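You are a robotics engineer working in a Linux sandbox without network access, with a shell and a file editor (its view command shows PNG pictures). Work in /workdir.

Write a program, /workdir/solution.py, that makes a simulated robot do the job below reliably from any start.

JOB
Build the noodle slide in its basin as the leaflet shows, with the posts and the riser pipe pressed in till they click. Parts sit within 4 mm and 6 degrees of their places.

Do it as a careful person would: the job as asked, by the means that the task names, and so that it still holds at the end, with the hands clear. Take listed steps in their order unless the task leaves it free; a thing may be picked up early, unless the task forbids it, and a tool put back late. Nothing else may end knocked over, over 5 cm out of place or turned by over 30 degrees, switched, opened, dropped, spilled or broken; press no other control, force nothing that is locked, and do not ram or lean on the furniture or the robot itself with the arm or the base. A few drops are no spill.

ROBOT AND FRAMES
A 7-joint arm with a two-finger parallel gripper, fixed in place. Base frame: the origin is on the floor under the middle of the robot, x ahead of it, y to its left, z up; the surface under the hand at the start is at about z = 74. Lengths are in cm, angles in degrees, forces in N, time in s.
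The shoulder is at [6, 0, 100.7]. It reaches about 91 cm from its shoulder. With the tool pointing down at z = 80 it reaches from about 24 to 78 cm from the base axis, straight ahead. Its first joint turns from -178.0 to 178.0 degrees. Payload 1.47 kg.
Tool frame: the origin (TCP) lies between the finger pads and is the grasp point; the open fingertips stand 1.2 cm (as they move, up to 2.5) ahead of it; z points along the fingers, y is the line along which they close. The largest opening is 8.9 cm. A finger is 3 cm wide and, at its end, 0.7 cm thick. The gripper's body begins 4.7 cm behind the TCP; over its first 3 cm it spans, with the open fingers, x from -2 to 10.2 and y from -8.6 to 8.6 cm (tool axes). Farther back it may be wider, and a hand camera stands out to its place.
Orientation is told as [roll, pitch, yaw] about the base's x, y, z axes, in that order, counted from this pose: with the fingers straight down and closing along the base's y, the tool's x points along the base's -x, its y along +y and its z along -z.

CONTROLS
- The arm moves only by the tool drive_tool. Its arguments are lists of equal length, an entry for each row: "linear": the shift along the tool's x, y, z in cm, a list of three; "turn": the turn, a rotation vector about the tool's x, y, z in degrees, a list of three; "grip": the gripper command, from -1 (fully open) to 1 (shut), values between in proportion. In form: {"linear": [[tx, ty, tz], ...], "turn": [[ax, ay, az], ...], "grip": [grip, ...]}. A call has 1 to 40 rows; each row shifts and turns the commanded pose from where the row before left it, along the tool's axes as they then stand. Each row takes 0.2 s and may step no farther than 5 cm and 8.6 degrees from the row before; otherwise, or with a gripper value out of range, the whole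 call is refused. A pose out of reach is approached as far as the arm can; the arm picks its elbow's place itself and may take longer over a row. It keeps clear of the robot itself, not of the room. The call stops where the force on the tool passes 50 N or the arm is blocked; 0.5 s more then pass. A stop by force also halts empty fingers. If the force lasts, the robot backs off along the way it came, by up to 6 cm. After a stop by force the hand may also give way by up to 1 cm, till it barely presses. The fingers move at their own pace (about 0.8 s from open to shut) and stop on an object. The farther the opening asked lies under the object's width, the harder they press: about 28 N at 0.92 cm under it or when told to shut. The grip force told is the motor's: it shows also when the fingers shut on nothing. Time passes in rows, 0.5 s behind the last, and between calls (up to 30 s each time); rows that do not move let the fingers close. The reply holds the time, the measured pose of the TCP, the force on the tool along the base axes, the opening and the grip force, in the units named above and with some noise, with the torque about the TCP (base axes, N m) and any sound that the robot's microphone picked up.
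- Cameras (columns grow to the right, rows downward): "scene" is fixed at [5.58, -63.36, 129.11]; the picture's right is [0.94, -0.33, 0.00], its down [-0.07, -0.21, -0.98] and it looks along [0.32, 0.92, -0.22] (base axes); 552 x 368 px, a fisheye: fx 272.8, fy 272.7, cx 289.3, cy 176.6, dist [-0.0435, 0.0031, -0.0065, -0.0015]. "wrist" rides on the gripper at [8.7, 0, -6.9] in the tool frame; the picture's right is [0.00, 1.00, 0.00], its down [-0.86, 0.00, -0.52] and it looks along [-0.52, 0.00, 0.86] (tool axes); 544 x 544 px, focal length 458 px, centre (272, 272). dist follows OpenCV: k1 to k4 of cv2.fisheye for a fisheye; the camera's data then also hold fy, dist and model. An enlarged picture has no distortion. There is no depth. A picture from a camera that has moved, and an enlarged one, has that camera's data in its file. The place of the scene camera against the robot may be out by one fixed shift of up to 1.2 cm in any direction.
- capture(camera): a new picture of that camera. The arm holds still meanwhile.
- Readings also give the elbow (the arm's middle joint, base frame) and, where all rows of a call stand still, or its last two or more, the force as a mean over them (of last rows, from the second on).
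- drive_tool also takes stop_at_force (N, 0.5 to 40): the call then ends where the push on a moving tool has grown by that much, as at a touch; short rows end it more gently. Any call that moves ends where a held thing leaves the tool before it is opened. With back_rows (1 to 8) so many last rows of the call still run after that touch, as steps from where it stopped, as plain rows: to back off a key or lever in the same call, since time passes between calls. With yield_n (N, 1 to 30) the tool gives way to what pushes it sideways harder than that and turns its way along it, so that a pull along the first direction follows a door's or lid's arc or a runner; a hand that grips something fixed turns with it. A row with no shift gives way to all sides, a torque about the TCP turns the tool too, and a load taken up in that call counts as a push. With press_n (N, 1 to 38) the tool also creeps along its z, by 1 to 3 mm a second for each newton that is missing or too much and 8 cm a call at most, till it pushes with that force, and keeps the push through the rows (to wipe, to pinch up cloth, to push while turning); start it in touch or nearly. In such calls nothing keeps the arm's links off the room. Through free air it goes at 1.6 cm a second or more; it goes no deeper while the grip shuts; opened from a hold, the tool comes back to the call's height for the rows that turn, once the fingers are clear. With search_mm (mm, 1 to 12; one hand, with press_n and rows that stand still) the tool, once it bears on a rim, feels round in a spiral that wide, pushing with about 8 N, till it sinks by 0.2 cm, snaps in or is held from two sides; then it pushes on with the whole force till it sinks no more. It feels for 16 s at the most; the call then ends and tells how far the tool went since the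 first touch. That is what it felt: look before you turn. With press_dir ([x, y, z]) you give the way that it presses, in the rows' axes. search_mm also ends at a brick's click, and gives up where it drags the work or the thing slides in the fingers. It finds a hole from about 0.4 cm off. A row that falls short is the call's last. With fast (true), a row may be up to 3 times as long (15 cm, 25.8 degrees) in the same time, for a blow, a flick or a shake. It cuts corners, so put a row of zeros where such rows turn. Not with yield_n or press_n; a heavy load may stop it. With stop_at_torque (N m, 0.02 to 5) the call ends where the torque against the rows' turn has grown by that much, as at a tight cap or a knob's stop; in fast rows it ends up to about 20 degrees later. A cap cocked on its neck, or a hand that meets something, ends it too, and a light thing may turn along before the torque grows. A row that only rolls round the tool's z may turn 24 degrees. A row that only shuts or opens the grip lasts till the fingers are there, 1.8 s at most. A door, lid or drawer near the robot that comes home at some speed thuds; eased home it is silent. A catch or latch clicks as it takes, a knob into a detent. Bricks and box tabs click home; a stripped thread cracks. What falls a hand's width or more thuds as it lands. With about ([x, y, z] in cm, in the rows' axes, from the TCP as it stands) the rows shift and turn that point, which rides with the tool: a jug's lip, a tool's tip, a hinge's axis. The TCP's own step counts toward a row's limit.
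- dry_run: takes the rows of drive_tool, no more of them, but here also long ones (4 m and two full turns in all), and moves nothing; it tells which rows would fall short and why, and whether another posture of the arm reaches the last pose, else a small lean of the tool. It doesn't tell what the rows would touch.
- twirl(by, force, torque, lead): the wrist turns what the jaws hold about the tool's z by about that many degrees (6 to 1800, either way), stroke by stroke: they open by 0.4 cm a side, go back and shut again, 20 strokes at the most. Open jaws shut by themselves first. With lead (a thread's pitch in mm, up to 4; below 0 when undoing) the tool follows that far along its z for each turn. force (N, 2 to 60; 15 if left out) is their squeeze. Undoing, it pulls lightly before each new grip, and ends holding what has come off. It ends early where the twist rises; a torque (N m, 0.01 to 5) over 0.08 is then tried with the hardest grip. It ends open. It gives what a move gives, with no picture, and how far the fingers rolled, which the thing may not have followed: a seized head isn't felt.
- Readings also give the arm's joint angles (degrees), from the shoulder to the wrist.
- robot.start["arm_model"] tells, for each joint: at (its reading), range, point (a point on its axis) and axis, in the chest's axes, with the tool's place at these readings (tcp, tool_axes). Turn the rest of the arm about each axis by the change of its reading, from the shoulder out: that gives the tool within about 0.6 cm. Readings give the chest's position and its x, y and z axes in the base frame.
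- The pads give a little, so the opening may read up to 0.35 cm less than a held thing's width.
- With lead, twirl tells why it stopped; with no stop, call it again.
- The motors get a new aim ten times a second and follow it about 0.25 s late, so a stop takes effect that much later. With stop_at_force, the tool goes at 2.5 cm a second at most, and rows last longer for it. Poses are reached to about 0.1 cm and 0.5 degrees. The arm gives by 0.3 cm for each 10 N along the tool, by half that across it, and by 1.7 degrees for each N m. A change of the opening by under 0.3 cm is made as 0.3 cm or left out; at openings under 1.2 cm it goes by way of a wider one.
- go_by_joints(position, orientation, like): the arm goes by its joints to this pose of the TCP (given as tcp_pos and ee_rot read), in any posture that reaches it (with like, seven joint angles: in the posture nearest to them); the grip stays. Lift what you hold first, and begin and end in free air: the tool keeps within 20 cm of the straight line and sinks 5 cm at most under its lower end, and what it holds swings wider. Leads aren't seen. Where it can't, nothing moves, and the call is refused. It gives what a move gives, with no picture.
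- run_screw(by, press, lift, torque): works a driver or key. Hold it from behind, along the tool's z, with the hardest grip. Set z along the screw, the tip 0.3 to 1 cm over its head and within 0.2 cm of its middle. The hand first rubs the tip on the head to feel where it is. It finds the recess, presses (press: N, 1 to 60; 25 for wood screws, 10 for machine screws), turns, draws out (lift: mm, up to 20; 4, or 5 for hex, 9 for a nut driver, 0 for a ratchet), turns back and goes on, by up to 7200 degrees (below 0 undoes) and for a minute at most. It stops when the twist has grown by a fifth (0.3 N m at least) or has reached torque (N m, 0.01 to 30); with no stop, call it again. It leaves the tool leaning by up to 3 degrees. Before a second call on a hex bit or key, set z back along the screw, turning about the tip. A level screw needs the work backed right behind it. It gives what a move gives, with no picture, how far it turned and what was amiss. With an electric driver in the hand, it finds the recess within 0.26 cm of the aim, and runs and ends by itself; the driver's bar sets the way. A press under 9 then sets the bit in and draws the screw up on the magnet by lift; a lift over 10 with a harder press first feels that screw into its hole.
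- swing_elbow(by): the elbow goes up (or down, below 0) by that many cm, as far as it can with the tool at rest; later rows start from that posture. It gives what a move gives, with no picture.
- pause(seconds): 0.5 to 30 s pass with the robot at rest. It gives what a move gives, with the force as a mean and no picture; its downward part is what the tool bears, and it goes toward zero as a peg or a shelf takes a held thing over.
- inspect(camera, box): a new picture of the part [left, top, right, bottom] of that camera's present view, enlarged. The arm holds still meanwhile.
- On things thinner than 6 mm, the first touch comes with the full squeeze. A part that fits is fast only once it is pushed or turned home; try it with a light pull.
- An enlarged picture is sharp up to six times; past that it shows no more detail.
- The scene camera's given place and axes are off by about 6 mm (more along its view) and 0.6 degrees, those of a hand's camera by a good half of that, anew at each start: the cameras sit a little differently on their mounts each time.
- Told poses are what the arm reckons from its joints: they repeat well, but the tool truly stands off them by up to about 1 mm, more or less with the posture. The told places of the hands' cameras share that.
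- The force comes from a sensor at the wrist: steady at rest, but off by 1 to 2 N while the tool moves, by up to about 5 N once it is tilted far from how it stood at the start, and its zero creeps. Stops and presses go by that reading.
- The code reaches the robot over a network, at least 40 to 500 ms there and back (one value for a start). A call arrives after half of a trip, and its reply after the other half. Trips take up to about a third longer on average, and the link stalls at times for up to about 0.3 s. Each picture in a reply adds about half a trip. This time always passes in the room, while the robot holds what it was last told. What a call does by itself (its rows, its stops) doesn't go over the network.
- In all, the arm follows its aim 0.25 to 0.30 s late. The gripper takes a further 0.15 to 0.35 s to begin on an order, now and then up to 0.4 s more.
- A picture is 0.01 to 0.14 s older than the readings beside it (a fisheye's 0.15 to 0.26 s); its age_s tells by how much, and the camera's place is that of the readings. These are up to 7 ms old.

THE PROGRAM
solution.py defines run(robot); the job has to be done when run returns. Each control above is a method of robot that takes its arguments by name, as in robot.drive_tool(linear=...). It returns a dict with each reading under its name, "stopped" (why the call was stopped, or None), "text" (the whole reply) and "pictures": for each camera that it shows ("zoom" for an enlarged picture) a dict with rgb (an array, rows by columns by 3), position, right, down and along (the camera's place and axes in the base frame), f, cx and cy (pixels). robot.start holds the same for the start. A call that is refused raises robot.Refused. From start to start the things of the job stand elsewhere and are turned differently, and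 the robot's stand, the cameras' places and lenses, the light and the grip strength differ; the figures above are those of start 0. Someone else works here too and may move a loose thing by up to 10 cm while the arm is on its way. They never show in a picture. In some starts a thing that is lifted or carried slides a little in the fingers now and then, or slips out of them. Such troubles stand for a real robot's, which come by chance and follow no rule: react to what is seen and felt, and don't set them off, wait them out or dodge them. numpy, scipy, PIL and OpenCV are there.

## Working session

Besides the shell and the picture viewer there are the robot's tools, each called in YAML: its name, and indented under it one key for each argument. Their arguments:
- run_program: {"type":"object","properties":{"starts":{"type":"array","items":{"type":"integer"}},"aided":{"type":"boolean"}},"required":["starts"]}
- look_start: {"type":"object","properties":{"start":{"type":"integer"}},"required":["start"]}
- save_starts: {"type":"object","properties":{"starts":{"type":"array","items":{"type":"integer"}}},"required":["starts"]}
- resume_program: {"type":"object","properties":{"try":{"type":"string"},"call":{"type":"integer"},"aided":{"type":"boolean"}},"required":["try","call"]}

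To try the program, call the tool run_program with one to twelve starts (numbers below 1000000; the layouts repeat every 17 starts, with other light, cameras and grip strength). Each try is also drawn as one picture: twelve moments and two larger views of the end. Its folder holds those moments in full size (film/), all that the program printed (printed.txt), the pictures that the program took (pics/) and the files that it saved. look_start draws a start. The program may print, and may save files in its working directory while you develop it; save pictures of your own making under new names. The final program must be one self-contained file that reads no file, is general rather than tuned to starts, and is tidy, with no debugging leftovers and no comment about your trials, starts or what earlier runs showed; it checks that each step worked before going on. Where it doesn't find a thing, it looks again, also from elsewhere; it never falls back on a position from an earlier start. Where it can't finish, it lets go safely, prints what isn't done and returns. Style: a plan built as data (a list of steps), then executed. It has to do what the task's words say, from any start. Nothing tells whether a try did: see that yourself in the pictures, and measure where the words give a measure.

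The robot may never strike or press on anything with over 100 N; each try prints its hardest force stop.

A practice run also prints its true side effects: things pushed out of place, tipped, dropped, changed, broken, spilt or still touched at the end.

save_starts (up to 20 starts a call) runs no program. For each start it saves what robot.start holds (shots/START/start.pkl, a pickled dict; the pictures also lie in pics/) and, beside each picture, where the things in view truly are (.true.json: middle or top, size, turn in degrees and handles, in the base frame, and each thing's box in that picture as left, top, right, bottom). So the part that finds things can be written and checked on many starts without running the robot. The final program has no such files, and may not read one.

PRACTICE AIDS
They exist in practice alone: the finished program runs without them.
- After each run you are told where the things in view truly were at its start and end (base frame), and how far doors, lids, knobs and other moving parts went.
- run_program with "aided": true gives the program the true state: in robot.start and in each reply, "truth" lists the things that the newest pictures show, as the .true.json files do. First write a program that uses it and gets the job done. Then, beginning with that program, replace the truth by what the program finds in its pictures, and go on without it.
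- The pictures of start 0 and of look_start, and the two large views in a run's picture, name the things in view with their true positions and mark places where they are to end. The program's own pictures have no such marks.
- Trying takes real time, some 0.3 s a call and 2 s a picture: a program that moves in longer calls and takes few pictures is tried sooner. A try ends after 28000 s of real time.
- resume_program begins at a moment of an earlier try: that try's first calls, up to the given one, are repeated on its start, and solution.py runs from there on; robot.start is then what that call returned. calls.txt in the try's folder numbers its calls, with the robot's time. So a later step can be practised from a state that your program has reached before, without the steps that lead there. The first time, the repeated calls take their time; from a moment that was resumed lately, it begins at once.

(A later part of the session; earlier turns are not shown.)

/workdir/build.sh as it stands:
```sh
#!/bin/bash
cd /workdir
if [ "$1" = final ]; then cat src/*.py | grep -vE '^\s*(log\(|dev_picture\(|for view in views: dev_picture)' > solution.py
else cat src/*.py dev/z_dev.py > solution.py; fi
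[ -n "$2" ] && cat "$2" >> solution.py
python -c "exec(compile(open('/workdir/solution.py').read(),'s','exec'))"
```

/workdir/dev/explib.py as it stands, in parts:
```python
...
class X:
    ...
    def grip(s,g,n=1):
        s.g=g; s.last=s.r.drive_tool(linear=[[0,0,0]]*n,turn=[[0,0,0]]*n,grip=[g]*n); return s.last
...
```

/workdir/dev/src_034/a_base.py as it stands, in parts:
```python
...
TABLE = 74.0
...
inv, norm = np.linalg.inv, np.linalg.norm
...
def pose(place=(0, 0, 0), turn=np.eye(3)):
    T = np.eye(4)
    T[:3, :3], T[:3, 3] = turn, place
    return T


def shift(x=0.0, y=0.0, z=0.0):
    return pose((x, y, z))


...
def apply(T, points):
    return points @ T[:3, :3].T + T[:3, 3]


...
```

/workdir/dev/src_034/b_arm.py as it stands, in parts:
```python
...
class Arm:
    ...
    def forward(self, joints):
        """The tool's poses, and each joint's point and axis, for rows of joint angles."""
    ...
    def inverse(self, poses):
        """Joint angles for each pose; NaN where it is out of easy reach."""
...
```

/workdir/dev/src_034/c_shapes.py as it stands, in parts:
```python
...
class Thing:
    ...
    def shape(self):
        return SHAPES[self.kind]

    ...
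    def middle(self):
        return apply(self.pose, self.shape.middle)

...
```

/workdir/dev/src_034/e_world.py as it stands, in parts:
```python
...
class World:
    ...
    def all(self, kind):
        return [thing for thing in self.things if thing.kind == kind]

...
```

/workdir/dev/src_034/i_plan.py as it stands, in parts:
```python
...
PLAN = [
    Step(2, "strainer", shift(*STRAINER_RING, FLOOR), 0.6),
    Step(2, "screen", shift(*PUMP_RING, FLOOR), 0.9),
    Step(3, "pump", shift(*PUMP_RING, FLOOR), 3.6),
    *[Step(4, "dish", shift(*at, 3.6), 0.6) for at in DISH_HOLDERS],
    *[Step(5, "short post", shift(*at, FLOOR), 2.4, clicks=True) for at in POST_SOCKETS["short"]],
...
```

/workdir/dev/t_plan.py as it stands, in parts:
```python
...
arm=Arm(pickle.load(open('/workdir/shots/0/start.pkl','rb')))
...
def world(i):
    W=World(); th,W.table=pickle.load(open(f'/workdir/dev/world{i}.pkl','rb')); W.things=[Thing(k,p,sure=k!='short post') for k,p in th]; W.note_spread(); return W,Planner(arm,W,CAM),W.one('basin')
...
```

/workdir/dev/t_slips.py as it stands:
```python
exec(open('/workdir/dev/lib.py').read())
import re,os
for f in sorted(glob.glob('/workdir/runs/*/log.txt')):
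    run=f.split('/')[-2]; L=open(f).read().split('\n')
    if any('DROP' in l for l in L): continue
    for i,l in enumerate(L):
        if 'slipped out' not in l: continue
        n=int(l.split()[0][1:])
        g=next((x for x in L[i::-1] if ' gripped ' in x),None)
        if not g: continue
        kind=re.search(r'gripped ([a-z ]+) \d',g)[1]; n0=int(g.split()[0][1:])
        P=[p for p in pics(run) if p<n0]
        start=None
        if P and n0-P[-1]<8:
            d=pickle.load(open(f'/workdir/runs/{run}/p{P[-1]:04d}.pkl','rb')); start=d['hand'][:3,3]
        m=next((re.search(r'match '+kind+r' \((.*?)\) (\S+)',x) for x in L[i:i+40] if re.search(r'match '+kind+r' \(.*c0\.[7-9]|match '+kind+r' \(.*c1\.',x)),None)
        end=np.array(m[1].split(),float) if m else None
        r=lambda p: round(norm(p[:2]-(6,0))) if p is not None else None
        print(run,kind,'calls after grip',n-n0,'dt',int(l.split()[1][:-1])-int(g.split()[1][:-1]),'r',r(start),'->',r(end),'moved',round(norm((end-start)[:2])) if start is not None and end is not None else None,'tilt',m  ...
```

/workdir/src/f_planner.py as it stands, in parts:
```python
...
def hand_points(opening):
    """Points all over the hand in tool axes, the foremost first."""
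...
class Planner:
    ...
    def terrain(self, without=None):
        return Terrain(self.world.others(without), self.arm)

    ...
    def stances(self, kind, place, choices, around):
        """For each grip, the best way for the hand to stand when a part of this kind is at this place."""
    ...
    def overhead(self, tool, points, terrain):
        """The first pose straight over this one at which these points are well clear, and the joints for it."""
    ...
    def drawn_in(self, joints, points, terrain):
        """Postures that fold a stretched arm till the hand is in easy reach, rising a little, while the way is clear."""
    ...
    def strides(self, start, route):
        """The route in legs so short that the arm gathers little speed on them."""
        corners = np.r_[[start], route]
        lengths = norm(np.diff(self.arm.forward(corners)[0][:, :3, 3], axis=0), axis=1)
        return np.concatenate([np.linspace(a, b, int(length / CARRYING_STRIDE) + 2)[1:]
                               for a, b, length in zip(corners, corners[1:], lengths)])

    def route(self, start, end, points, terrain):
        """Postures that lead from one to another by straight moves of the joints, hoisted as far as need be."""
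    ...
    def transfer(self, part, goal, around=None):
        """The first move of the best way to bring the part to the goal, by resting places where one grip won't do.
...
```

```bash
cd /workdir && cat > dev/t_draw.py <<'EOF'
exec(open('/workdir/dev/t_plan.py').read().split("if __name__")[0])
for i in range(17):
    W,P,b=world(i)
    for s in PLAN:
        goal=b.pose@s.place; parts=[p for p in W.all(s.kind) if p.on is not b]
        if not parts: continue
        part=parts[0]
        if norm(part.middle[:2]-(6,0))>74:
            way=P.transfer(part,goal); ter=P.terrain(part)
            if np.isfinite(way.cost):
                pts=np.r_[hand_points(way.grip.width),apply(inv(way.grip.tool),part.shape.cloud)]
                q=arm.inverse(shift(z=3.5)@way.stance.tool)[0]; D=P.drawn_in(q,pts,ter); Q=np.r_[[q],D]; T=arm.forward(Q)[0]
                st=P.stances(part.kind,way.place,[way.grip],ter)[0]
                c,qc=P.overhead(T[-1],pts,ter); end=P.overhead(st.tool,pts,ter)[1]
                qq=qc if c[2,3]>T[-1][2,3] else Q[-1]
                r=P.route(qq,end,pts,ter)
                print(i,s.kind[:7],'r',[round(norm(t[:2,3]-(6,0))) for t in T],'low',[round(apply(t,pts)[:,2].min()-TABLE) for t in T],'q6',Q[[0,-1],5].round(),'rise',round(c[2,3]-T[-1][2,3],1),'legs',None if r is None else (len(r),len(P.strides(qq,r))))
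        part.local,part.on=s.place,b
EOF
OMP_NUM_THREADS=1 python dev/t_draw.py
```

```text
0 long ch r [72] low [3] q6 [54. 54.] rise 6.0 legs (3, 14)
1 spout r [76, 72] low [3, 5] q6 [49. 49.] rise 4.5 legs (2, 7)
2 dish r [82, 79, 75] low [4, 5, 7] q6 [33. 33.] rise 3.0 legs (4, 10)
2 short c r [83, 80, 76, 72] low [3, 5, 6, 8] q6 [41. 41.] rise 1.5 legs (4, 15)
2 spout r [76, 72] low [3, 5] q6 [49. 49.] rise 4.5 legs (3, 9)
3 spout r [80, 76, 72] low [3, 5, 8] q6 [27. 27.] rise 1.5 legs (3, 8)
4 short c r [85, 83, 80, 76] low [4, 4, 6, 8] q6 [24. 24.] rise 1.5 legs (4, 19)
4 spout r [82, 79, 76] low [3, 5, 7] q6 [37. 37.] rise 3.0 legs (3, 7)
5 pump r [75] low [4] q6 [54. 54.] rise 6.0 legs (4, 16)
5 short p r [75] low [4] q6 [53. 53.] rise 6.0 legs (4, 9)
6 long ch r [79, 75] low [3, 6] q6 [29. 29.] rise 4.5 legs (4, 15)
6 short c r [80, 76, 72] low [3, 5, 7] q6 [41. 41.] rise 3.0 legs (4, 15)
7 short c r [74] low [3] q6 [41. 41.] rise 6.0 legs (4, 14)
7 spout r [80, 76, 72] low [3, 5, 7] q6 [34. 34.] rise 3.0 legs (4, 21)
8 short c r [82, 79, 75] low [4, 5, 6] q6 [41. 41.] rise 3.0 legs (4, 16)
9 short c r [80, 77, 73] low [3, 5, 7] q6 [36. 36.] rise 3.0 legs (4, 15)
10 short c r [81, 78, 75] low [4, 5, 7] q6 [43. 43.] rise 3.0 legs (4, 9)
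11 dish r [75, 71] low [3, 6] q6 [48. 48.] rise 4.5 legs (2, 8)
11 short c r [79] low [4] q6 [52. 52.] rise 4.5 legs (4, 14)
11 spout r [83, 79, 75] low [3, 5, 7] q6 [18. 18.] rise 3.0 legs (4, 22)
12 long ch r [73] low [3] q6 [42. 42.] rise 6.0 legs (4, 16)
12 short c r [83, 80, 77, 72] low [4, 5, 6, 8] q6 [38. 38.] rise 1.5 legs (4, 15)
13 short c r [74, 71] low [4, 5] q6 [65. 65.] rise 4.5 legs (4, 16)
14 short c r [75, 71] low [3, 5] q6 [57. 57.] rise 4.5 legs (2, 7)
15 short c r [83, 80, 76] low [3, 5, 6] q6 [39. 39.] rise 3.0 legs (4, 15)
16 short c r [78, 75] low [3, 5] q6 [48. 48.] rise 4.5 legs (5, 16)
```

```bash
cd /workdir && ./build.sh
```

```text
(no output)
```

run_program:
  starts: [45,28,7,16,13,4]
  aided: true

```text
start 45: the program ran to its end; ended at 1573 s after 922 calls; force stops 0; side effects: none; picture: runs/036_start45/film.png
truly, at the start (base frame, cm): noodle basin middle [49.6, 21.7, 76.1], turned -91.0 degrees; long chute middle [50.7, 44.5, 76.7], turned 180.0 degrees; short chute middle [57.9, 60.3, 76.5], turned -174.0 degrees; long chute middle [52.4, 53.1, 76.7], turned -180.0 degrees; relish dish middle [28.6, 18.6, 75.6], turned -155.0 degrees; relish dish middle [35.8, 69.6, 75.6], turned -82.0 degrees; relish dish middle [31.7, 59.4, 75.6], turned 180.0 degrees; pump screen middle [28.7, -26.0, 75.8], turned 158.0 degrees; water pump middle [30.6, 0.7, 77.6], turned 154.0 degrees; pump spout middle [47.2, 72.1, 75.8], turned 168.0 degrees; noodle strainer middle [44.6, -30.7, 76.2], turned -101.0 degrees; short post middle [61.7, -5.9, 75.0], turned -161.0 degrees; short post middle [45.2, -4.3, 75.8], turned -89.0 degrees; medium post middle [49.1, -17.3, 80.0], turned -79.0 degrees; medium post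 middle [51.8, -4.0, 80.0], turned -79.0 degrees; tall post middle [52.7, -8.9, 82.3], turned -79.0 degrees
truly, at the end (base frame, cm): noodle basin middle [49.3, 20.9, 76.1], turned -91.0 degrees; long chute middle [56.3, 21.2, 91.3], turned -91.0 degrees; short chute middle [51.3, 9.2, 86.7], turned 180.0 degrees; long chute middle [42.2, 17.8, 81.8], turned 90.0 degrees; relish dish middle [49.4, 25.0, 79.2], turned -108.0 degrees; relish dish middle [49.2, 14.7, 79.2], turned -82.0 degrees; relish dish middle [49.3, 19.8, 79.2], turned -175.0 degrees; pump screen middle [56.5, 34.4, 76.6], turned -72.0 degrees; water pump middle [56.6, 34.4, 78.4], turned -163.0 degrees; pump spout middle [56.6, 32.5, 97.0], turned -89.0 degrees; noodle strainer middle [43.3, 32.3, 77.0], turned 26.0 degrees; medium post middle [54.7, 9.1, 80.1], turned -111.0 degrees; medium post middle [47.9, 9.2, 80.1], turned 28.0 degrees; tall post middle [56.2, 15.7, 82.3], turned -28.0 degrees; tall post middle [56.3, 26.7, 82.3], turned -62.0 degrees; riser pipe middle [56.6, 34.4, 88.7], turned -98.0 degrees
Trying again: the short post is not where it was.
Trying again: it slipped out of the fingers.
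Trying again: it slipped out of the fingers.
The noodle slide is built.
VERIFY 0.27 cm 4.0 deg spout (0.1 0.05 -0.25) 4deg

start 28: the program ran to its end; ended at 1435 s after 812 calls; force stops 0; side effects: none; picture: runs/036_start28/film.png
truly, at the start (base frame, cm): noodle basin middle [49.6, 21.7, 76.1], turned -91.0 degrees; long chute middle [50.7, 44.5, 76.7], turned 180.0 degrees; short chute middle [57.9, 60.3, 76.5], turned -174.0 degrees; long chute middle [52.4, 53.1, 76.7], turned -180.0 degrees; relish dish middle [28.6, 18.6, 75.6], turned -155.0 degrees; relish dish middle [35.8, 69.6, 75.6], turned -82.0 degrees; relish dish middle [31.7, 59.4, 75.6], turned 180.0 degrees; pump screen middle [28.7, -26.0, 75.8], turned 158.0 degrees; water pump middle [30.6, 0.7, 77.6], turned 154.0 degrees; pump spout middle [47.2, 72.1, 75.8], turned 168.0 degrees; noodle strainer middle [44.6, -30.7, 76.2], turned -101.0 degrees; short post middle [61.7, -5.9, 75.0], turned -161.0 degrees; short post middle [45.2, -4.3, 75.8], turned -89.0 degrees; medium post middle [49.1, -17.3, 80.0], turned -79.0 degrees; medium post middle [51.8, -4.0, 80.0], turned -79.0 degrees; tall post middle [52.7, -8.9, 82.3], turned -79.0 degrees
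truly, at the end (base frame, cm): noodle basin middle [49.8, 21.3, 76.1], turned -90.0 degrees; long chute middle [56.8, 21.6, 91.3], turned -90.0 degrees; short chute middle [51.9, 9.5, 86.7], turned 180.0 degrees; long chute middle [42.7, 18.0, 81.8], turned 90.0 degrees; relish dish middle [49.8, 25.3, 79.2], turned 147.0 degrees; relish dish middle [49.8, 14.9, 79.2], turned -69.0 degrees; relish dish middle [49.8, 20.1, 79.2], turned -174.0 degrees; pump screen middle [56.9, 34.8, 76.6], turned -132.0 degrees; water pump middle [56.9, 34.8, 78.4], turned 179.0 degrees; pump spout middle [56.9, 32.9, 97.0], turned -90.0 degrees; noodle strainer middle [43.7, 32.5, 77.0], turned 32.0 degrees; medium post middle [55.3, 9.5, 80.1], turned -108.0 degrees; medium post middle [48.5, 9.5, 80.1], turned -171.0 degrees; tall post middle [56.8, 16.1, 82.3], turned -34.0 degrees; tall post middle [56.8, 27.1, 82.3], turned -64.0 degrees; riser pipe middle [56.9, 34.8, 88.7], turned 26.0 degrees
Trying again: it slipped out of the fingers.
Trying again: the short post does not click.
The noodle slide is built.
VERIFY 0.28 cm 4.0 deg spout (0.1 -0.07 -0.25) 4deg

start 7: the program ran to its end; ended at 1538 s after 878 calls; force stops 0; side effects: none; picture: runs/036_start7/film.png
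truly, at the start (base frame, cm): noodle basin middle [46.5, 20.5, 76.1], turned -79.0 degrees; long chute middle [44.4, 45.2, 76.7], turned -179.0 degrees; short chute middle [37.4, 67.3, 76.5], turned 148.0 degrees; long chute middle [44.7, 52.9, 76.7], turned -176.0 degrees; relish dish middle [25.6, 35.8, 75.6], turned -149.0 degrees; relish dish middle [24.7, 65.4, 75.6], turned -78.0 degrees; relish dish middle [21.5, 54.2, 75.6], turned 35.0 degrees; pump screen middle [31.6, -21.5, 75.8], turned -45.0 degrees; water pump middle [70.1, -20.7, 77.6], turned 38.0 degrees; pump spout middle [54.9, 63.4, 75.8], turned 165.0 degrees; noodle strainer middle [38.7, -8.9, 76.2], turned -88.0 degrees; short post middle [42.3, -28.1, 75.0], turned -32.0 degrees; short post middle [60.9, -7.3, 75.0], turned 155.0 degrees; medium post middle [48.1, -17.5, 80.0], turned -90.0 degrees; medium post middle [53.3, -5.0, 80.0], turned -90.0 degrees; tall post middle [53.3, -10.0, 82.3], turned -90.0 degrees
truly, at the end (base frame, cm): noodle basin middle [46.3, 20.0, 76.1], turned -78.0 degrees; long chute middle [40.1, 15.3, 81.8], turned 102.0 degrees; short chute middle [50.8, 8.9, 86.7], turned -168.0 degrees; long chute middle [53.1, 21.8, 91.3], turned -78.0 degrees; relish dish middle [47.6, 13.9, 79.2], turned -80.0 degrees; relish dish middle [45.5, 24.0, 79.2], turned -165.0 degrees; relish dish middle [46.6, 18.9, 79.2], turned 67.0 degrees; pump screen middle [50.4, 34.6, 76.6], turned 107.0 degrees; water pump middle [50.3, 34.6, 78.4], turned 106.0 degrees; pump spout middle [50.8, 32.7, 97.0], turned -77.0 degrees; noodle strainer middle [38.0, 29.6, 77.0], turned 59.0 degrees; short post middle [39.0, 20.7, 77.6], turned -103.0 degrees; short post middle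 [41.2, 10.0, 77.6], turned -47.0 degrees; medium post middle [54.1, 9.6, 80.1], turned -104.0 degrees; medium post middle [47.4, 8.2, 80.1], turned -168.0 degrees; tall post middle [54.2, 16.4, 82.3], turned -12.0 degrees
Trying again: the short post does not click.
Trying again: the short post is not where it was.
Trying again: the short post does not click.
The noodle slide is built.
VERIFY 0.31 cm 3.0 deg spout (0.08 -0.17 -0.25) 3deg

start 16: the program ran to its end; ended at 1356 s after 781 calls; force stops 0; side effects: none; picture: runs/036_start16/film.png
truly, at the start (base frame, cm): noodle basin middle [50.2, 4.9, 76.1], turned -90.0 degrees; long chute middle [53.1, 31.0, 76.7], turned -174.0 degrees; short chute middle [63.0, 54.0, 76.5], turned 146.0 degrees; long chute middle [51.0, 42.5, 76.7], turned 179.0 degrees; relish dish middle [48.3, 58.2, 75.6], turned -127.0 degrees; relish dish middle [30.8, 19.0, 75.6], turned -82.0 degrees; relish dish middle [31.3, 29.5, 75.6], turned 27.0 degrees; pump screen middle [39.9, -46.1, 75.8], turned -140.0 degrees; water pump middle [32.8, -29.6, 77.6], turned 82.0 degrees; pump spout middle [31.9, 42.3, 75.8], turned -116.0 degrees; noodle strainer middle [33.0, -20.1, 76.2], turned -94.0 degrees; short post middle [43.9, -32.8, 75.0], turned -161.0 degrees; short post middle [60.8, -29.1, 75.4], turned 55.0 degrees; medium post middle [51.8, -32.3, 80.0], turned -84.0 degrees; medium post middle [55.5, -19.3, 80.0], turned -84.0 degrees; tall post middle [56.1, -24.2, 82.3], turned -84.0 degrees
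truly, at the end (base frame, cm): noodle basin middle [49.7, 4.9, 76.1], turned -91.0 degrees; long chute middle [42.8, 1.7, 81.8], turned 89.0 degrees; short chute middle [51.7, -6.8, 86.7], turned 179.0 degrees; long chute middle [56.8, 5.1, 91.3], turned -91.0 degrees; relish dish middle [49.8, -1.5, 79.2], turned 123.0 degrees; relish dish middle [49.9, 8.9, 79.2], turned -125.0 degrees; relish dish middle [49.8, 3.6, 79.2], turned 56.0 degrees; pump screen middle [57.0, 18.3, 76.6], turned -10.0 degrees; water pump middle [57.0, 18.3, 78.4], turned 162.0 degrees; pump spout middle [57.0, 16.4, 97.0], turned -92.0 degrees; noodle strainer middle [43.7, 16.2, 77.0], turned 57.0 degrees; medium post middle [55.1, -6.9, 80.1], turned -110.0 degrees; medium post middle [48.3, -6.8, 80.1], turned -173.0 degrees; tall post middle [56.8, 10.6, 82.3], turned -51.0 degrees; tall post middle [56.7, -0.4, 82.3], turned 1.0 degrees; riser pipe middle [57.0, 18.3, 88.7], turned 17.0 degrees
Trying again: the basin is not where it was.
Trying again: the short post does not click.
The noodle slide is built.
VERIFY 0.27 cm 3.0 deg spout (0.1 -0.05 -0.25) 3deg

start 13: the program ran to its end; ended at 1492 s after 914 calls; force stops 0; side effects: none; picture: runs/036_start13/film.png
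truly, at the start (base frame, cm): noodle basin middle [44.4, 15.9, 76.1], turned -91.0 degrees; long chute middle [49.1, 39.8, 76.7], turned 176.0 degrees; short chute middle [44.5, 66.0, 76.5], turned 175.0 degrees; long chute middle [45.3, 48.8, 76.7], turned -178.0 degrees; relish dish middle [38.8, 56.8, 75.6], turned 115.0 degrees; relish dish middle [25.0, 23.6, 75.6], turned -111.0 degrees; relish dish middle [27.9, 45.1, 75.6], turned 1.0 degrees; pump screen middle [59.2, -35.5, 75.8], turned 62.0 degrees; water pump middle [30.9, -25.3, 77.6], turned 62.0 degrees; pump spout middle [30.0, 61.9, 75.8], turned -101.0 degrees; noodle strainer middle [31.0, -15.7, 76.2], turned -4.0 degrees; short post middle [59.8, -5.4, 75.4], turned 73.0 degrees; short post middle [28.0, -4.2, 75.0], turned -15.0 degrees; medium post middle [48.0, -19.4, 80.0], turned -108.0 degrees; medium post middle [56.9, -9.2, 80.0], turned -108.0 degrees; tall post middle [55.3, -13.9, 82.3], turned -108.0 degrees
truly, at the end (base frame, cm): noodle basin middle [44.4, 15.8, 76.1], turned -90.0 degrees; long chute middle [37.4, 12.5, 81.8], turned 90.0 degrees; short chute middle [46.5, 4.1, 86.7], turned 180.0 degrees; long chute middle [51.4, 16.0, 91.3], turned -90.0 degrees; relish dish middle [44.4, 19.8, 79.2], turned 2.0 degrees; relish dish middle [44.4, 9.5, 79.2], turned -58.0 degrees; relish dish middle [44.5, 14.7, 79.2], turned 24.0 degrees; pump screen middle [51.5, 29.3, 76.6], turned -175.0 degrees; water pump middle [51.6, 29.3, 78.4], turned 145.0 degrees; pump spout middle [51.6, 27.4, 97.0], turned -90.0 degrees; noodle strainer middle [38.3, 27.1, 77.0], turned 154.0 degrees; medium post middle [49.8, 4.0, 80.1], turned -116.0 degrees; medium post middle [43.0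, 4.0, 80.1], turned -162.0 degrees; tall post middle [51.4, 21.6, 82.3], turned 136.0 degrees; tall post middle [51.4, 10.6, 82.3], turned -24.0 degrees; riser pipe middle [51.6, 29.3, 88.7], turned 20.0 degrees
Trying again: the short post does not click.
Trying again: it slipped out of the fingers.
Trying again: the hand was held up on its way.
The noodle slide is built.
VERIFY 0.33 cm 3.0 deg spout (0.2 -0.07 -0.25) 3deg

start 4: the program ran to its end; ended at 1512 s after 881 calls; force stops 0; side effects: none; picture: runs/036_start4/film.png
truly, at the start (base frame, cm): noodle basin middle [50.3, 25.2, 76.1], turned -78.0 degrees; long chute middle [52.4, 49.8, 76.7], turned -178.0 degrees; short chute middle [59.3, 70.0, 76.5], turned 87.0 degrees; long chute middle [50.1, 57.7, 76.7], turned -179.0 degrees; relish dish middle [28.0, 41.0, 75.6], turned -13.0 degrees; relish dish middle [34.3, 66.4, 75.6], turned 131.0 degrees; relish dish middle [33.5, 58.3, 75.6], turned 22.0 degrees; pump screen middle [33.0, -20.9, 75.8], turned -171.0 degrees; water pump middle [29.4, 4.1, 77.6], turned -114.0 degrees; pump spout middle [48.7, 70.2, 75.8], turned -106.0 degrees; noodle strainer middle [41.4, -1.3, 76.2], turned -86.0 degrees; short post middle [63.4, -5.2, 75.0], turned 146.0 degrees; short post middle [30.1, -7.8, 75.0], turned 119.0 degrees; medium post middle [51.6, -16.7, 80.0], turned -88.0 degrees; medium post middle [56.3, -4.0, 80.0], turned -88.0 degrees; tall post middle [56.5, -9.0, 82.3], turned -88.0 degrees
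truly, at the end (base frame, cm): noodle basin middle [49.5, 23.8, 76.1], turned -77.0 degrees; long chute middle [52.4, 49.8, 76.7], turned -178.0 degrees; long chute middle [43.4, 19.1, 81.8], turned 103.0 degrees; relish dish middle [48.7, 27.8, 79.2], turned -61.0 degrees; relish dish middle [51.0, 17.7, 79.2], turned -125.0 degrees; relish dish middle [49.9, 22.8, 79.2], turned 66.0 degrees; pump screen middle [53.4, 38.6, 76.6], turned -22.0 degrees; water pump middle [53.5, 38.6, 78.4], turned -84.0 degrees; noodle strainer middle [41.1, 33.5, 77.0], turned 27.0 degrees; medium post middle [57.5, 13.5, 80.1], turned -86.0 degrees; medium post middle [50.9, 12.0, 80.1], turned 27.0 degrees; tall post middle [57.5, 20.3, 82.3], turned -15.0 degrees; tall post middle [55.1, 31.0, 82.3], turned -37.0 degrees; riser pipe middle [53.5, 38.6, 88.7], turned 28.0 degrees; post rack middle [54.0, -11.6, 75.3], turned -88.0 degrees; leaflet middle [82.3, 35.9, 87.3], turned -75.0 degrees
Trying again: the dish is not where it was.
Stopping: too many attempts.
Not done: step 8 (long chute), step 9 (short chute), step 10 (long chute), step 11 (spout)
VERIFY 0.75 cm 0.0 deg short post (0.04 0.75 0.05) 0deg short chute MISSING long chute MISSING spout MISSING
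```

```bash
cd /workdir && tail -50 runs/036_start4/log.txt | cut -c1-220; echo; python dev/t_slips.py | grep ^036; grep -B5 -A6 "basin is not\|held up" runs/036_start1[36]/log.txt | cut -c16-250
```

```text
#757 1304s lowered (0 0.05 1.2) F: [-0.8, 0.0, 0.3] | w: 4.8 | stopped in row 9: touch
#758 1310s searched (-0.2 -0.42 0.02) F: [-0.9, -0.2, -0.3] | mean force: [-1.82, -0.96, 5.89] | w: 4.8 | the tool went since the first touch: [-0.2, -0.46, -1.18] | stopped in row 8: it sank and bears again, or is held 
#761 1313s check long chute (-0.42 0.31 0.05 0.53 0.52 0.99) [s1.0 c0.96 e0.29 k0.26] [s1.0 c0.97 e0.83 k0.96] TRUE-EST (-0.19 -0.46 0.06) tilt 0 dyaw 1.4
#764 1318s update long chute (-0.02 -0.04 0.07) [s1.0 c0.97 e0.86 k0.99] TRUE-EST (0.03 0.01 -0.06) tilt 0 dyaw 0.4
#764 1318s STEP long chute 2.24 4.80 1 goal
#767 1324s update long chute (0.03 0.04 -0.09) [s0.9 c0.98 e0.78 k0.96] TRUE-EST (-0.01 -0.03 0.03) tilt 0 dyaw 0.4
#771 1332s gripped long chute 4.80 F: [-1.0, -0.2, -0.2] | mean force: [-0.95, -0.27, -0.12] | w: 4.8
#775 1335s held (-0.03 0.07 -0.04 -0.05 0.36 0.12) [s0.7 c0.97 e0.71 k0.86] TRUE-EST (0.06 0.03 0.1) tilt 1 dyaw 0.3
#777 1338s held (0.01 0.02 -0.02 0.03 -0.01 0.01) [s0.7 c0.97 e0.69 k0.88] TRUE-EST (-0.03 0 0.1) tilt 0 dyaw 0.3
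#781 1343s lowered (0.08 -0.01 1.23) F: [-1.0, -0.3, 0.0] | w: 4.8 | stopped in row 9: touch
#782 1349s searched (-0.23 -0.3 0.05) F: [-1.1, -0.9, 0.3] | mean force: [-1.49, -0.9, 5.88] | w: 4.8 | the tool went since the first touch: [-0.34, -0.32, -1.15] | stopped in row 8: it sank and bears again, or is held f
#785 1352s check long chute (-0.42 0.24 0.06 0.13 0.55 1.06) [s1.0 c0.95 e0.32 k0.33] [s1.0 c0.96 e0.83 k0.96] TRUE-EST (-0.19 -0.46 0.06) tilt 0 dyaw 1.4
#788 1357s update long chute (-0.05 -0.05 0.07) [s1.0 c0.96 e0.86 k0.98] TRUE-EST (0 0.01 -0.07) tilt 0 dyaw 0.3
#788 1357s STEP long chute 2.24 4.80 1 goal
#791 1362s update long chute (0.03 0.05 -0.07) [s0.9 c0.98 e0.79 k0.95] TRUE-EST (-0.03 -0.03 0) tilt 0 dyaw 0.4
#795 1370s gripped long chute 4.80 F: [-1.3, -0.8, 0.0] | mean force: [-1.41, -0.62, 0.11] | w: 4.8
#799 1374s held (0 -0.01 0.03 0.02 0.36 -0.06) [s0.7 c0.97 e0.71 k0.85] TRUE-EST (0.02 -0.05 0.13) tilt 0 dyaw 0.5
#801 1376s held (0.01 0.01 -0.03 0.02 0.1 0.02) [s0.7 c0.97 e0.73 k0.86] TRUE-EST (0 0 0.09) tilt 0 dyaw 0.5
#805 1382s lowered (-0.05 0.01 1.2) F: [-1.1, -0.2, 0.2] | w: 4.8 | stopped in row 9: touch
#806 1387s searched (-0.24 -0.43 0.01) F: [-1.1, -0.4, 0.9] | mean force: [-1.96, -1.16, 6.17] | w: 4.8 | the tool went since the first touch: [-0.23, -0.45, -1.2] | stopped in row 8: it sank and bears again, or is held 
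#809 1391s check long chute (-0.38 0.5 0.07 2.93 0.13 0.79) [s1.0 c0.96 e0.29 k0.23] [s1.0 c0.98 e0.83 k0.95] TRUE-EST (-0.19 -0.46 0.06) tilt 0 dyaw 1.4
#812 1395s update long chute (-0.02 -0.06 -0.01) [s1.0 c0.98 e0.85 k0.96] TRUE-EST (0.1 0.03 0) tilt 0 dyaw 0.6
#812 1395s STEP long chute 2.26 4.80 3 goal
#815 1401s update long chute (0.02 0.07 -0.02) [s0.9 c0.98 e0.80 k0.96] TRUE-EST (0.08 -0.03 0.02) tilt 0 dyaw 0.6
#819 1408s gripped long chute 4.80 F: [-0.7, -0.1, -0.2] | mean force: [-0.82, -0.22, -0.05] | w: 4.8
#823 1412s held (0.03 -0.03 0.04 -0.14 0.04 0.01) [s0.7 c0.98 e0.71 k0.86] TRUE-EST (0.08 -0.04 0.13) tilt 3 dyaw 0.5
#825 1414s held (-0.01 0.02 -0.03 -0.17 0.08 0.02) [s0.7 c0.98 e0.72 k0.83] TRUE-EST (0.07 0.03 0.06) tilt 3 dyaw 0.6
#829 1420s lowered (0 0.06 1.26) F: [-1.0, -0.4, 0.1] | w: 4.8 | stopped in row 9: touch
#830 1428s searched (-0.36 -0.34 0.06) F: [-1.4, -0.6, 0.5] | mean force: [-1.73, -0.87, 6.35] | w: 4.8 | the tool went since the first touch: [-0.41, -0.41, -1.2] | stopped in row 8: it sank and bears again, or is held 
#833 1432s check long chute (-0.43 0.34 0.06 0.22 0.54 1.19) [s1.0 c0.96 e0.26 k0.21] [s1.0 c0.97 e0.83 k0.96] TRUE-EST (-0.19 -0.46 0.06) tilt 0 dyaw 1.4
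#836 1436s update long chute (-0.03 -0.03 0.06) [s1.0 c0.96 e0.86 k0.99] TRUE-EST (0.08 0.03 -0.06) tilt 0 dyaw 0.2
#836 1436s STEP long chute 2.24 4.80 1 goal
#839 1442s update long chute (0.04 0.01 -0.06) [s0.9 c0.98 e0.75 k0.97] TRUE-EST (0.04 0.01 0.01) tilt 0 dyaw 0.2
#841 1447s gripped long chute 4.80 F: [-1.1, -0.3, 0.3] | mean force: [-1.17, -0.37, 0.32] | w: 4.8
#845 1451s held (0.02 0.01 -0.02 0 0.35 0.05) [s0.7 c0.97 e0.65 k0.88] TRUE-EST (0.02 0.06 0.06) tilt 1 dyaw 0.3
#847 1453s held (0.02 -0.02 0.03 0.07 0.06 0.01) [s0.7 c0.98 e0.73 k0.88] TRUE-EST (0.04 -0.01 0.07) tilt 0 dyaw -0.2
#851 1459s lowered (0.09 0.01 1.19) F: [-0.9, -0.4, 0.4] | w: 4.8 | stopped in row 8: touch
#852 1466s searched (-0.27 -0.32 0.03) F: [-1.3, -0.8, 0.4] | mean force: [-1.58, -1.16, 6.24] | w: 4.8 | the tool went since the first touch: [-0.37, -0.34, -1.17] | stopped in row 8: it sank and bears again, or is held
#855 1469s check long chute (-0.42 0.28 0.05 0.24 0.56 1.07) [s1.0 c0.95 e0.29 k0.27] [s1.0 c0.97 e0.84 k0.96] TRUE-EST (-0.19 -0.46 0.06) tilt 0 dyaw 1.4
#858 1473s update long chute (-0.02 -0.06 0.06) [s1.0 c0.97 e0.86 k0.99] TRUE-EST (0.01 0.03 -0.04) tilt 0 dyaw 0.3
#858 1473s STEP long chute 2.24 4.80 1 goal
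#861 1479s update long chute (0.02 0.01 -0.07) [s0.9 c0.98 e0.76 k0.96] TRUE-EST (-0.01 0.03 0.03) tilt 0 dyaw 0.3
#865 1486s gripped long chute 4.80 F: [-1.3, -0.3, -0.2] | mean force: [-1.26, -0.36, -0.14] | w: 4.8
#869 1490s held (0.03 -0.01 0.01 0.05 0.43 -0.15) [s0.7 c0.97 e0.69 k0.89] TRUE-EST (0.03 0.05 0.12) tilt 1 dyaw 0.6
#871 1492s held (0.03 0.01 -0.07 -0.04 -0.01 -0.02) [s0.7 c0.98 e0.74 k0.83] TRUE-EST (0.02 -0.06 0.12) tilt 1 dyaw 0.5
#875 1498s lowered (0.01 0.02 1.24) F: [-1.4, -0.4, -0.1] | w: 4.8 | stopped in row 9: touch
#876 1504s searched (-0.31 -0.28 0.07) F: [-1.3, -1.0, 0.3] | mean force: [-1.85, -1.28, 5.92] | w: 4.8 | the tool went since the first touch: [-0.38, -0.31, -1.15] | stopped in row 8: it sank and bears again, or is held
#879 1507s check long chute (-0.41 0.29 0.04 0.26 0.54 1.17) [s1.0 c0.95 e0.28 k0.28] [s1.0 c0.96 e0.83 k0.95] TRUE-EST (-0.19 -0.46 0.06) tilt 0 dyaw 1.4
#881 1512s VERIFY worst 0.75 cm 0.0 deg short post (0.04 0.75 0.05) 0deg short chute MISSING long chute MISSING spout MISSING
#881 1512s END 2151 cpu 245 MB 584

036_start13 short chute calls after grip 6 dt 9 r 74 -> 72 moved 7 tilt 0.00
036_start28 pump calls after grip 1 dt 2 r 25 -> 24 moved 2 tilt 0.00
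036_start45 riser calls after grip 5 dt 6 r 52 -> 56 moved 25 tilt 90.00
036_start45 long chute calls after grip 2 dt 2 r 67 -> 70 moved 5 tilt 0.00
3/log.txt-#755 1246s update long chute (-0.05 0.01 -0.02) [s1.0 c0.98 e0.89 k0.99] TRUE-EST (-0.16 -0.11 -0.02) tilt 0 dyaw 0.4
3/log.txt-#755 1246s STEP long chute 1.91 4.80 0 goal
3/log.txt-#758 1253s update long chute (0 -0.01 -0.08) [s1.0 c0.96 e0.83 k0.76] TRUE-EST (-0.16 -0.1 0.04) tilt 0 dyaw 0.4
3/log.txt-#762 1259s gripped long chute 4.80 F: [0.9, 0.1, -0.8] | mean force: [0.99, 0.14, -0.68] | w: 4.76
3/log.txt-#774 1272s held (-0.2 0 0.1 0.99 1.72 0.6) [s0.9 c0.97 e0.59 k0.80] TRUE-EST (0.12 0.13 -0.3) tilt 4 dyaw 0.7
3/log.txt:#775 1276s TROUBLE the hand was held up on its way F: [1.2, 0.5, -1.5] | w: 4.76 | stopped in row 12: touch
3/log.txt-#800 1308s match long chute (38.35 -30.66 76.74) 0.00 [s1.0 c0.91 e0.85 k0.94] TRUE-EST (-0.15 0.06 -0.04) tilt 0 dyaw 0.5
3/log.txt-#800 1308s match long chute (42.09 -29.51 76.09) 77.00 [s1.0 c0.44 e0.40 k0.16] TRUE-EST (-3.89 -1.09 0.61) tilt 0 dyaw -174.0
3/log.txt-#800 1308s match long chute (37.53 -30.68 75.99) 19.66 [s1.0 c0.81 e0.72 k0.64] TRUE-EST (0.67 0.08 0.71) tilt 0 dyaw 1.9
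3/log.txt-#800 1308s searched []
3/log.txt-#803 1320s update long chute (-0.02 -0.06 0.04) [s1.0 c0.95 e0.87 k0.87] TRUE-EST (-0.13 0.12 -0.08) tilt 0 dyaw 0.5
3/log.txt-#803 1320s STEP long chute 1.90 4.80 0 goal

6/log.txt-#244 395s update short post (-0.04 -0.03 0) [s1.0 c0.97 e0.81 k1.00] TRUE-EST (-0.03 0.07 -0.01) tilt 90
6/log.txt-#248 402s gripped short post 2.00 F: [0.2, -0.3, 0.0] | mean force: [0.23, -0.15, -0.03] | w: 2.0
6/log.txt-#259 415s basin (-0.1 0.04 -0.02) [s0.2 c0.90 e0.48 k0.19] TRUE-EST (-0.02 -0.08 0.03) tilt 0 dyaw -0.4
6/log.txt-#259 415s held (-0.05 -0.01 0.08 -0.11 -0.63 0.25) [s0.9 c0.92 e0.79 k0.81] TRUE-EST (-0.02 -0.11 0.12) tilt 179
6/log.txt-#261 419s basin (0.01 -0.06 0.02) [s0.2 c0.84 e0.37 k0.24] TRUE-EST (0.04 -0.07 0.03) tilt 0 dyaw -0.4
6/log.txt:#261 419s TROUBLE the basin is not where it was F: [0.1, -0.3, 0.3] | w: 2.0
6/log.txt-#285 460s match short post (35.15 -30.06 76.75) 0.00 [s1.0 c0.77 e0.83 k1.00] TRUE-EST (-0.05 -0.04 -0.05) tilt 180
6/log.txt-#285 460s update short post (0.02 -0.24 0.12) [s0.9 c0.90 e0.57 k0.99] TRUE-EST (-0.01 0.18 0.28) tilt 80
6/log.txt-#285 460s check strainer (0.13 -0.09 0.04 -0.38 0.12 -0.02) [s1.0 c0.98 e0.56 k1.00] [s1.0 c0.99 e0.74 k1.00] TRUE-EST (-0.15 -0.14 0.1) tilt 0
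6/log.txt-#285 460s check pump (0.07 0.07 0.05 0.01 -0.08 -0.31) [s1.0 c0.98 e0.58 k1.00] [s1.0 c0.99 e0.70 k0.99] TRUE-EST (0.07 -0.12 0.05) tilt 0
6/log.txt-#285 460s check dish (0.06 0.03 0.01 -0.53 -0.89 -0.05) [s1.0 c0.74 e0.74 k0.61] [s1.0 c0.74 e0.78 k0.58] TRUE-EST (0.01 -0.08 0.1) tilt 0
6/log.txt-#285 460s check dish (0.08 0.07 0 -0.57 0.76 -0.07) [s1.0 c0.76 e0.54 k0.59] [s1.0 c0.80 e0.78 k0.56] TRUE-EST (0.08 -0.18 0.1) tilt 0
```

View /workdir/runs/036_start4/film.png

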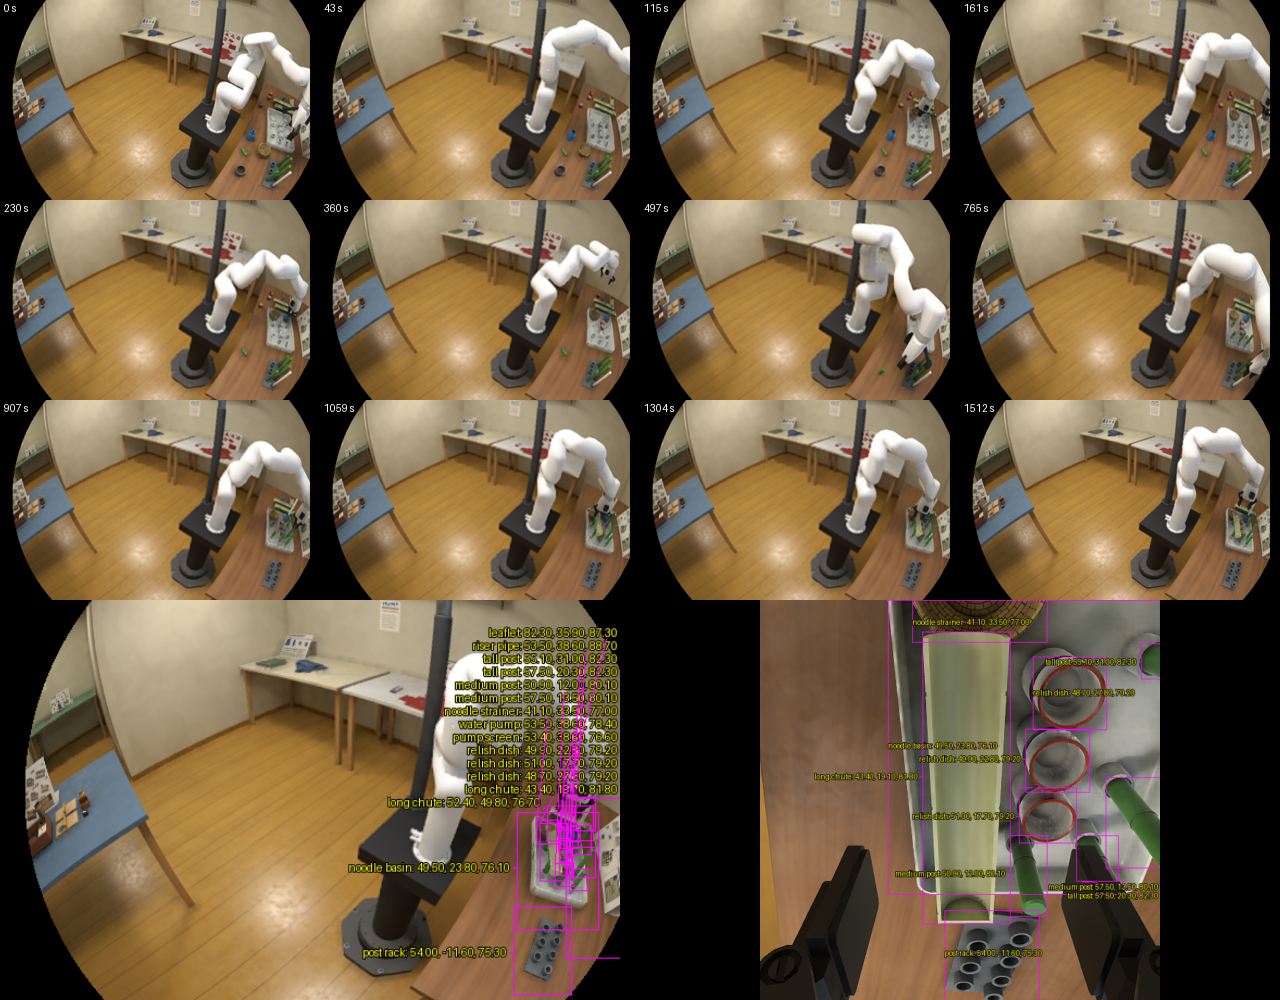

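```bash
cd /workdir && awk -F'[# ]' '$2>=480 && $2<=612' runs/036_start4/log.txt | cut -c1-230; grep -h " basin (" runs/036_start4/log.txt | awk '{print $1,$4,$5,$6,$7}' | tr '\n' ';' | cut -c1-1500
```

```text
#487 844s basin (-0.04 -0.02 0.06) [s0.2 c0.92 e0.77 k0.98] TRUE-EST (0.08 0.13 0.02) tilt 0 dyaw 0.4
#487 844s held (-0.14 0.07 0.09 0.07 -0.1 -0.04) [s1.0 c0.95 e0.77 k0.93] TRUE-EST (-0.02 0.13 0.06) tilt 1
#489 849s basin (0.01 0.02 -0.03) [s0.2 c0.98 e0.75 k0.90] TRUE-EST (0.06 0.13 0.02) tilt 0 dyaw 0.4
#489 849s held (0.04 0.01 0.03 -0.08 0.06 0.03) [s1.0 c0.94 e0.75 k0.90] TRUE-EST (-0.03 0.19 0.11) tilt 0
#493 858s lowered (0 0.03 0.09) F: [-0.7, 0.1, 0.6] | w: 2.01 | stopped in row 27: touch
#494 860s pressed 22 89.21 F: [-7.5, -4.8, 22.2] | mean force: [-5.7, -3.66, 18.01] | w: 2.01 | heard: snap
#501 871s update tall post (0.01 0.05 0) [s0.9 c0.99 e0.88 k1.00] TRUE-EST (0.01 0.16 0) tilt 0
#501 871s STEP tall post 1.03 2.00 0 goal
#504 876s update tall post (0.03 0 0) [s1.0 c0.99 e0.86 k1.00] TRUE-EST (-0.02 0.16 0) tilt 0
#508 884s gripped tall post 2.00 F: [-1.0, 0.1, -0.1] | mean force: [-1.05, 0.06, -0.12] | w: 2.01
#518 893s basin (0 0.02 -0.04) [s0.4 c1.00 e0.75 k1.00] TRUE-EST (0.04 0.13 0.02) tilt 0 dyaw 0.4
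#518 893s held (-0.09 -0.02 0.11 -0.08 0.28 0) [s1.0 c0.97 e0.79 k0.80] TRUE-EST (-0.02 0.09 0.13) tilt 1
#520 897s basin (-0.02 0.01 0.01) [s0.3 c1.00 e0.73 k1.00] TRUE-EST (0.03 0.1 0.02) tilt 0 dyaw 0.4
#520 897s held (-0.01 -0.01 0.01 0.01 0.06 -0.04) [s1.0 c0.97 e0.76 k0.91] TRUE-EST (-0.02 0.13 0.14) tilt 0
#524 907s lowered (0.04 0.01 0.09) F: [-1.1, 0.1, 0.4] | w: 1.95 | stopped in row 28: touch
#525 909s pressed 22 89.21 F: [-7.0, -2.8, 22.3] | mean force: [-5.55, -2.02, 17.93] | w: 1.95 | heard: snap
#534 925s update long chute (0.04 0.01 0.06) [s1.0 c0.98 e0.81 k0.99] TRUE-EST (-0.13 0.22 -0.1) tilt 0 dyaw 0.0
#534 925s STEP long chute 4.21 4.80 0 goal
#539 937s update long chute (-0.04 0.05 -0.12) [s0.9 c0.98 e0.76 k0.98] TRUE-EST (-0.09 0.17 0.08) tilt 0 dyaw 0.0
#543 944s gripped long chute 4.80 F: [-1.1, 0.1, 0.2] | mean force: [-1.22, -0.01, 0.37] | w: 4.8
#557 961s held (0.07 0.07 0.15 0 -0.07 -0.04) [s0.7 c0.98 e0.74 k0.90] TRUE-EST (0.05 0.01 0.06) tilt 0 dyaw 0.4
#559 963s held (0.01 -0.01 -0.05 0.02 0.1 0.01) [s0.7 c0.97 e0.73 k0.94] TRUE-EST (-0.01 -0.06 0.06) tilt 0 dyaw 0.4
#563 970s lowered (-0.01 0.11 0.91) F: [-0.8, 1.2, 0.4] | w: 4.8 | stopped in row 12: touch
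#564 988s searched (-0.25 -0.43 -0.02) F: [0.1, 10.7, 5.6] | mean force: [-1.94, 0.56, 6.69] | w: 4.83 | the tool went since the first touch: [-0.3, -0.6, -0.06]
#567 991s check long chute (-0.51 0.54 0.06 3.04 0.02 0.61) [s1.0 c0.96 e0.29 k0.14] [s1.0 c0.98 e0.83 k0.95] TRUE-EST (-0.19 -0.56 0.06) tilt 0 dyaw 1.4
#570 996s update long chute (0.01 -0.09 -0.03) [s1.0 c0.97 e0.85 k0.98] TRUE-EST (0.09 0.1 0.04) tilt 0 dyaw 0.8
#570 996s STEP long chute 2.27 4.80 3 goal
#573 1002s update long chute (0.02 0.01 0.02) [s0.9 c0.98 e0.77 k0.99] TRUE-EST (0.07 0.09 0.02) tilt 0 dyaw 0.8
#577 1010s gripped long chute 4.80 F: [-1.9, -0.5, 2.6] | mean force: [-1.54, -0.29, 1.16] | w: 4.8
#581 1014s held (0 -0.03 0.05 -0.09 0.03 -0.15) [s0.7 c0.98 e0.66 k0.89] TRUE-EST (0.1 0.09 0.05) tilt 3 dyaw 0.1
#583 1016s held (0.03 0.01 -0.03 -0.18 -0.08 -0.09) [s0.7 c0.98 e0.66 k0.92] TRUE-EST (0.13 0.04 0.12) tilt 3 dyaw 0.6
#587 1022s lowered (0.04 0.04 1.27) F: [-1.3, 0.3, 0.2] | w: 4.8 | stopped in row 9: touch
#588 1031s searched (-0.44 -0.51 0.05) F: [-0.9, -0.4, 1.1] | mean force: [-1.71, -0.51, 6.57] | w: 4.8 | the tool went since the first touch: [-0.49, -0.55, -1.22] | stopped in row 8: it sank and bears again, or is held from two 
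#591 1034s check long chute (-0.46 0.32 0.06 0.2 0.54 1.39) [s1.0 c0.96 e0.28 k0.23] [s1.0 c0.98 e0.83 k0.96] TRUE-EST (-0.19 -0.46 0.06) tilt 0 dyaw 1.4
#594 1039s update long chute (-0.04 -0.01 0.09) [s1.0 c0.97 e0.87 k0.99] TRUE-EST (0.06 0.04 -0.09) tilt 0 dyaw 0.0
#594 1039s STEP long chute 2.24 4.80 1 goal
#597 1046s update long chute (0.03 0.04 -0.1) [s0.9 c0.98 e0.78 k0.96] TRUE-EST (0.03 0 0.01) tilt 0 dyaw 0.0
#601 1053s gripped long chute 4.80 F: [-1.3, -0.2, 2.3] | mean force: [-1.1, -0.1, 1.1] | w: 4.8
#605 1056s held (0 -0.08 0.01 0.04 0.34 -0.19) [s0.7 c0.98 e0.71 k0.84] TRUE-EST (0.02 0.03 0.12) tilt 1 dyaw 0.1
#607 1059s held (0.03 -0.02 -0.01 0.03 0.06 0.01) [s0.7 c0.98 e0.71 k0.85] TRUE-EST (0.09 -0.03 0.11) tilt 1 dyaw 0.7
#611 1065s lowered (0.03 0.02 1.24) F: [-1.1, 0.0, 0.2] | w: 4.8 | stopped in row 9: touch
#612 1071s searched (-0.45 -0.26 0.09) F: [-1.5, -0.4, 1.3] | mean force: [-1.55, -0.93, 5.98] | w: 4.8 | the tool went since the first touch: [-0.54, -0.29, -1.14] | stopped in row 8: it sank and bears again, or is held from two 
#27 basin (50.39 24.51 76.07);#60 (-0.04 0.07 0.1) [s0.5;#62 (0.01 0.05 0.07) [s0.2;#99 (0.05 -0.09 -0.15) [s0.4;#101 (-0.07 0.01 -0.01) [s0.2;#133 (0.07 0.01 0.02) [s0.4;#135 (0 0 0.01) [s0.3;#160 (-0.03 0.02 -0.04) [s0.3;#162 (0.02 0 -0.05) [s0.2;#187 (-0.05 0.01 0.06) [s0.3;#189 (-0.02 0 0.03) [s0.2;#244 (-0.01 -0.04 0.01) [s0.5;#246 (0 0 -0.12) [s0.4;#312 (0.04 0.01 0.08) [s0.3;#314 (0.01 0.03 -0.04) [s0.2;#346 (0.09 -0.18 0.52) [s0.3;#348 (0.05 0.07 -0.26) [s0.3;#382 (0.35 -0.48 -0.44) [s0.3;#384 (0.01 0 0.04) [s0.2;#413 (0.12 -0.12 -0.51) [s0.4;#415 (0.01 0.01 0.02) [s0.3;#451 (0.05 -0.05 -0.04) [s0.4;#453 (0 -0.01 -0.01) [s0.4;#487 (-0.04 -0.02 0.06) [s0.2;#489 (0.01 0.02 -0.03) [s0.2;#518 (0 0.02 -0.04) [s0.4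;#520 (-0.02 0.01 0.01) [s0.3;
```

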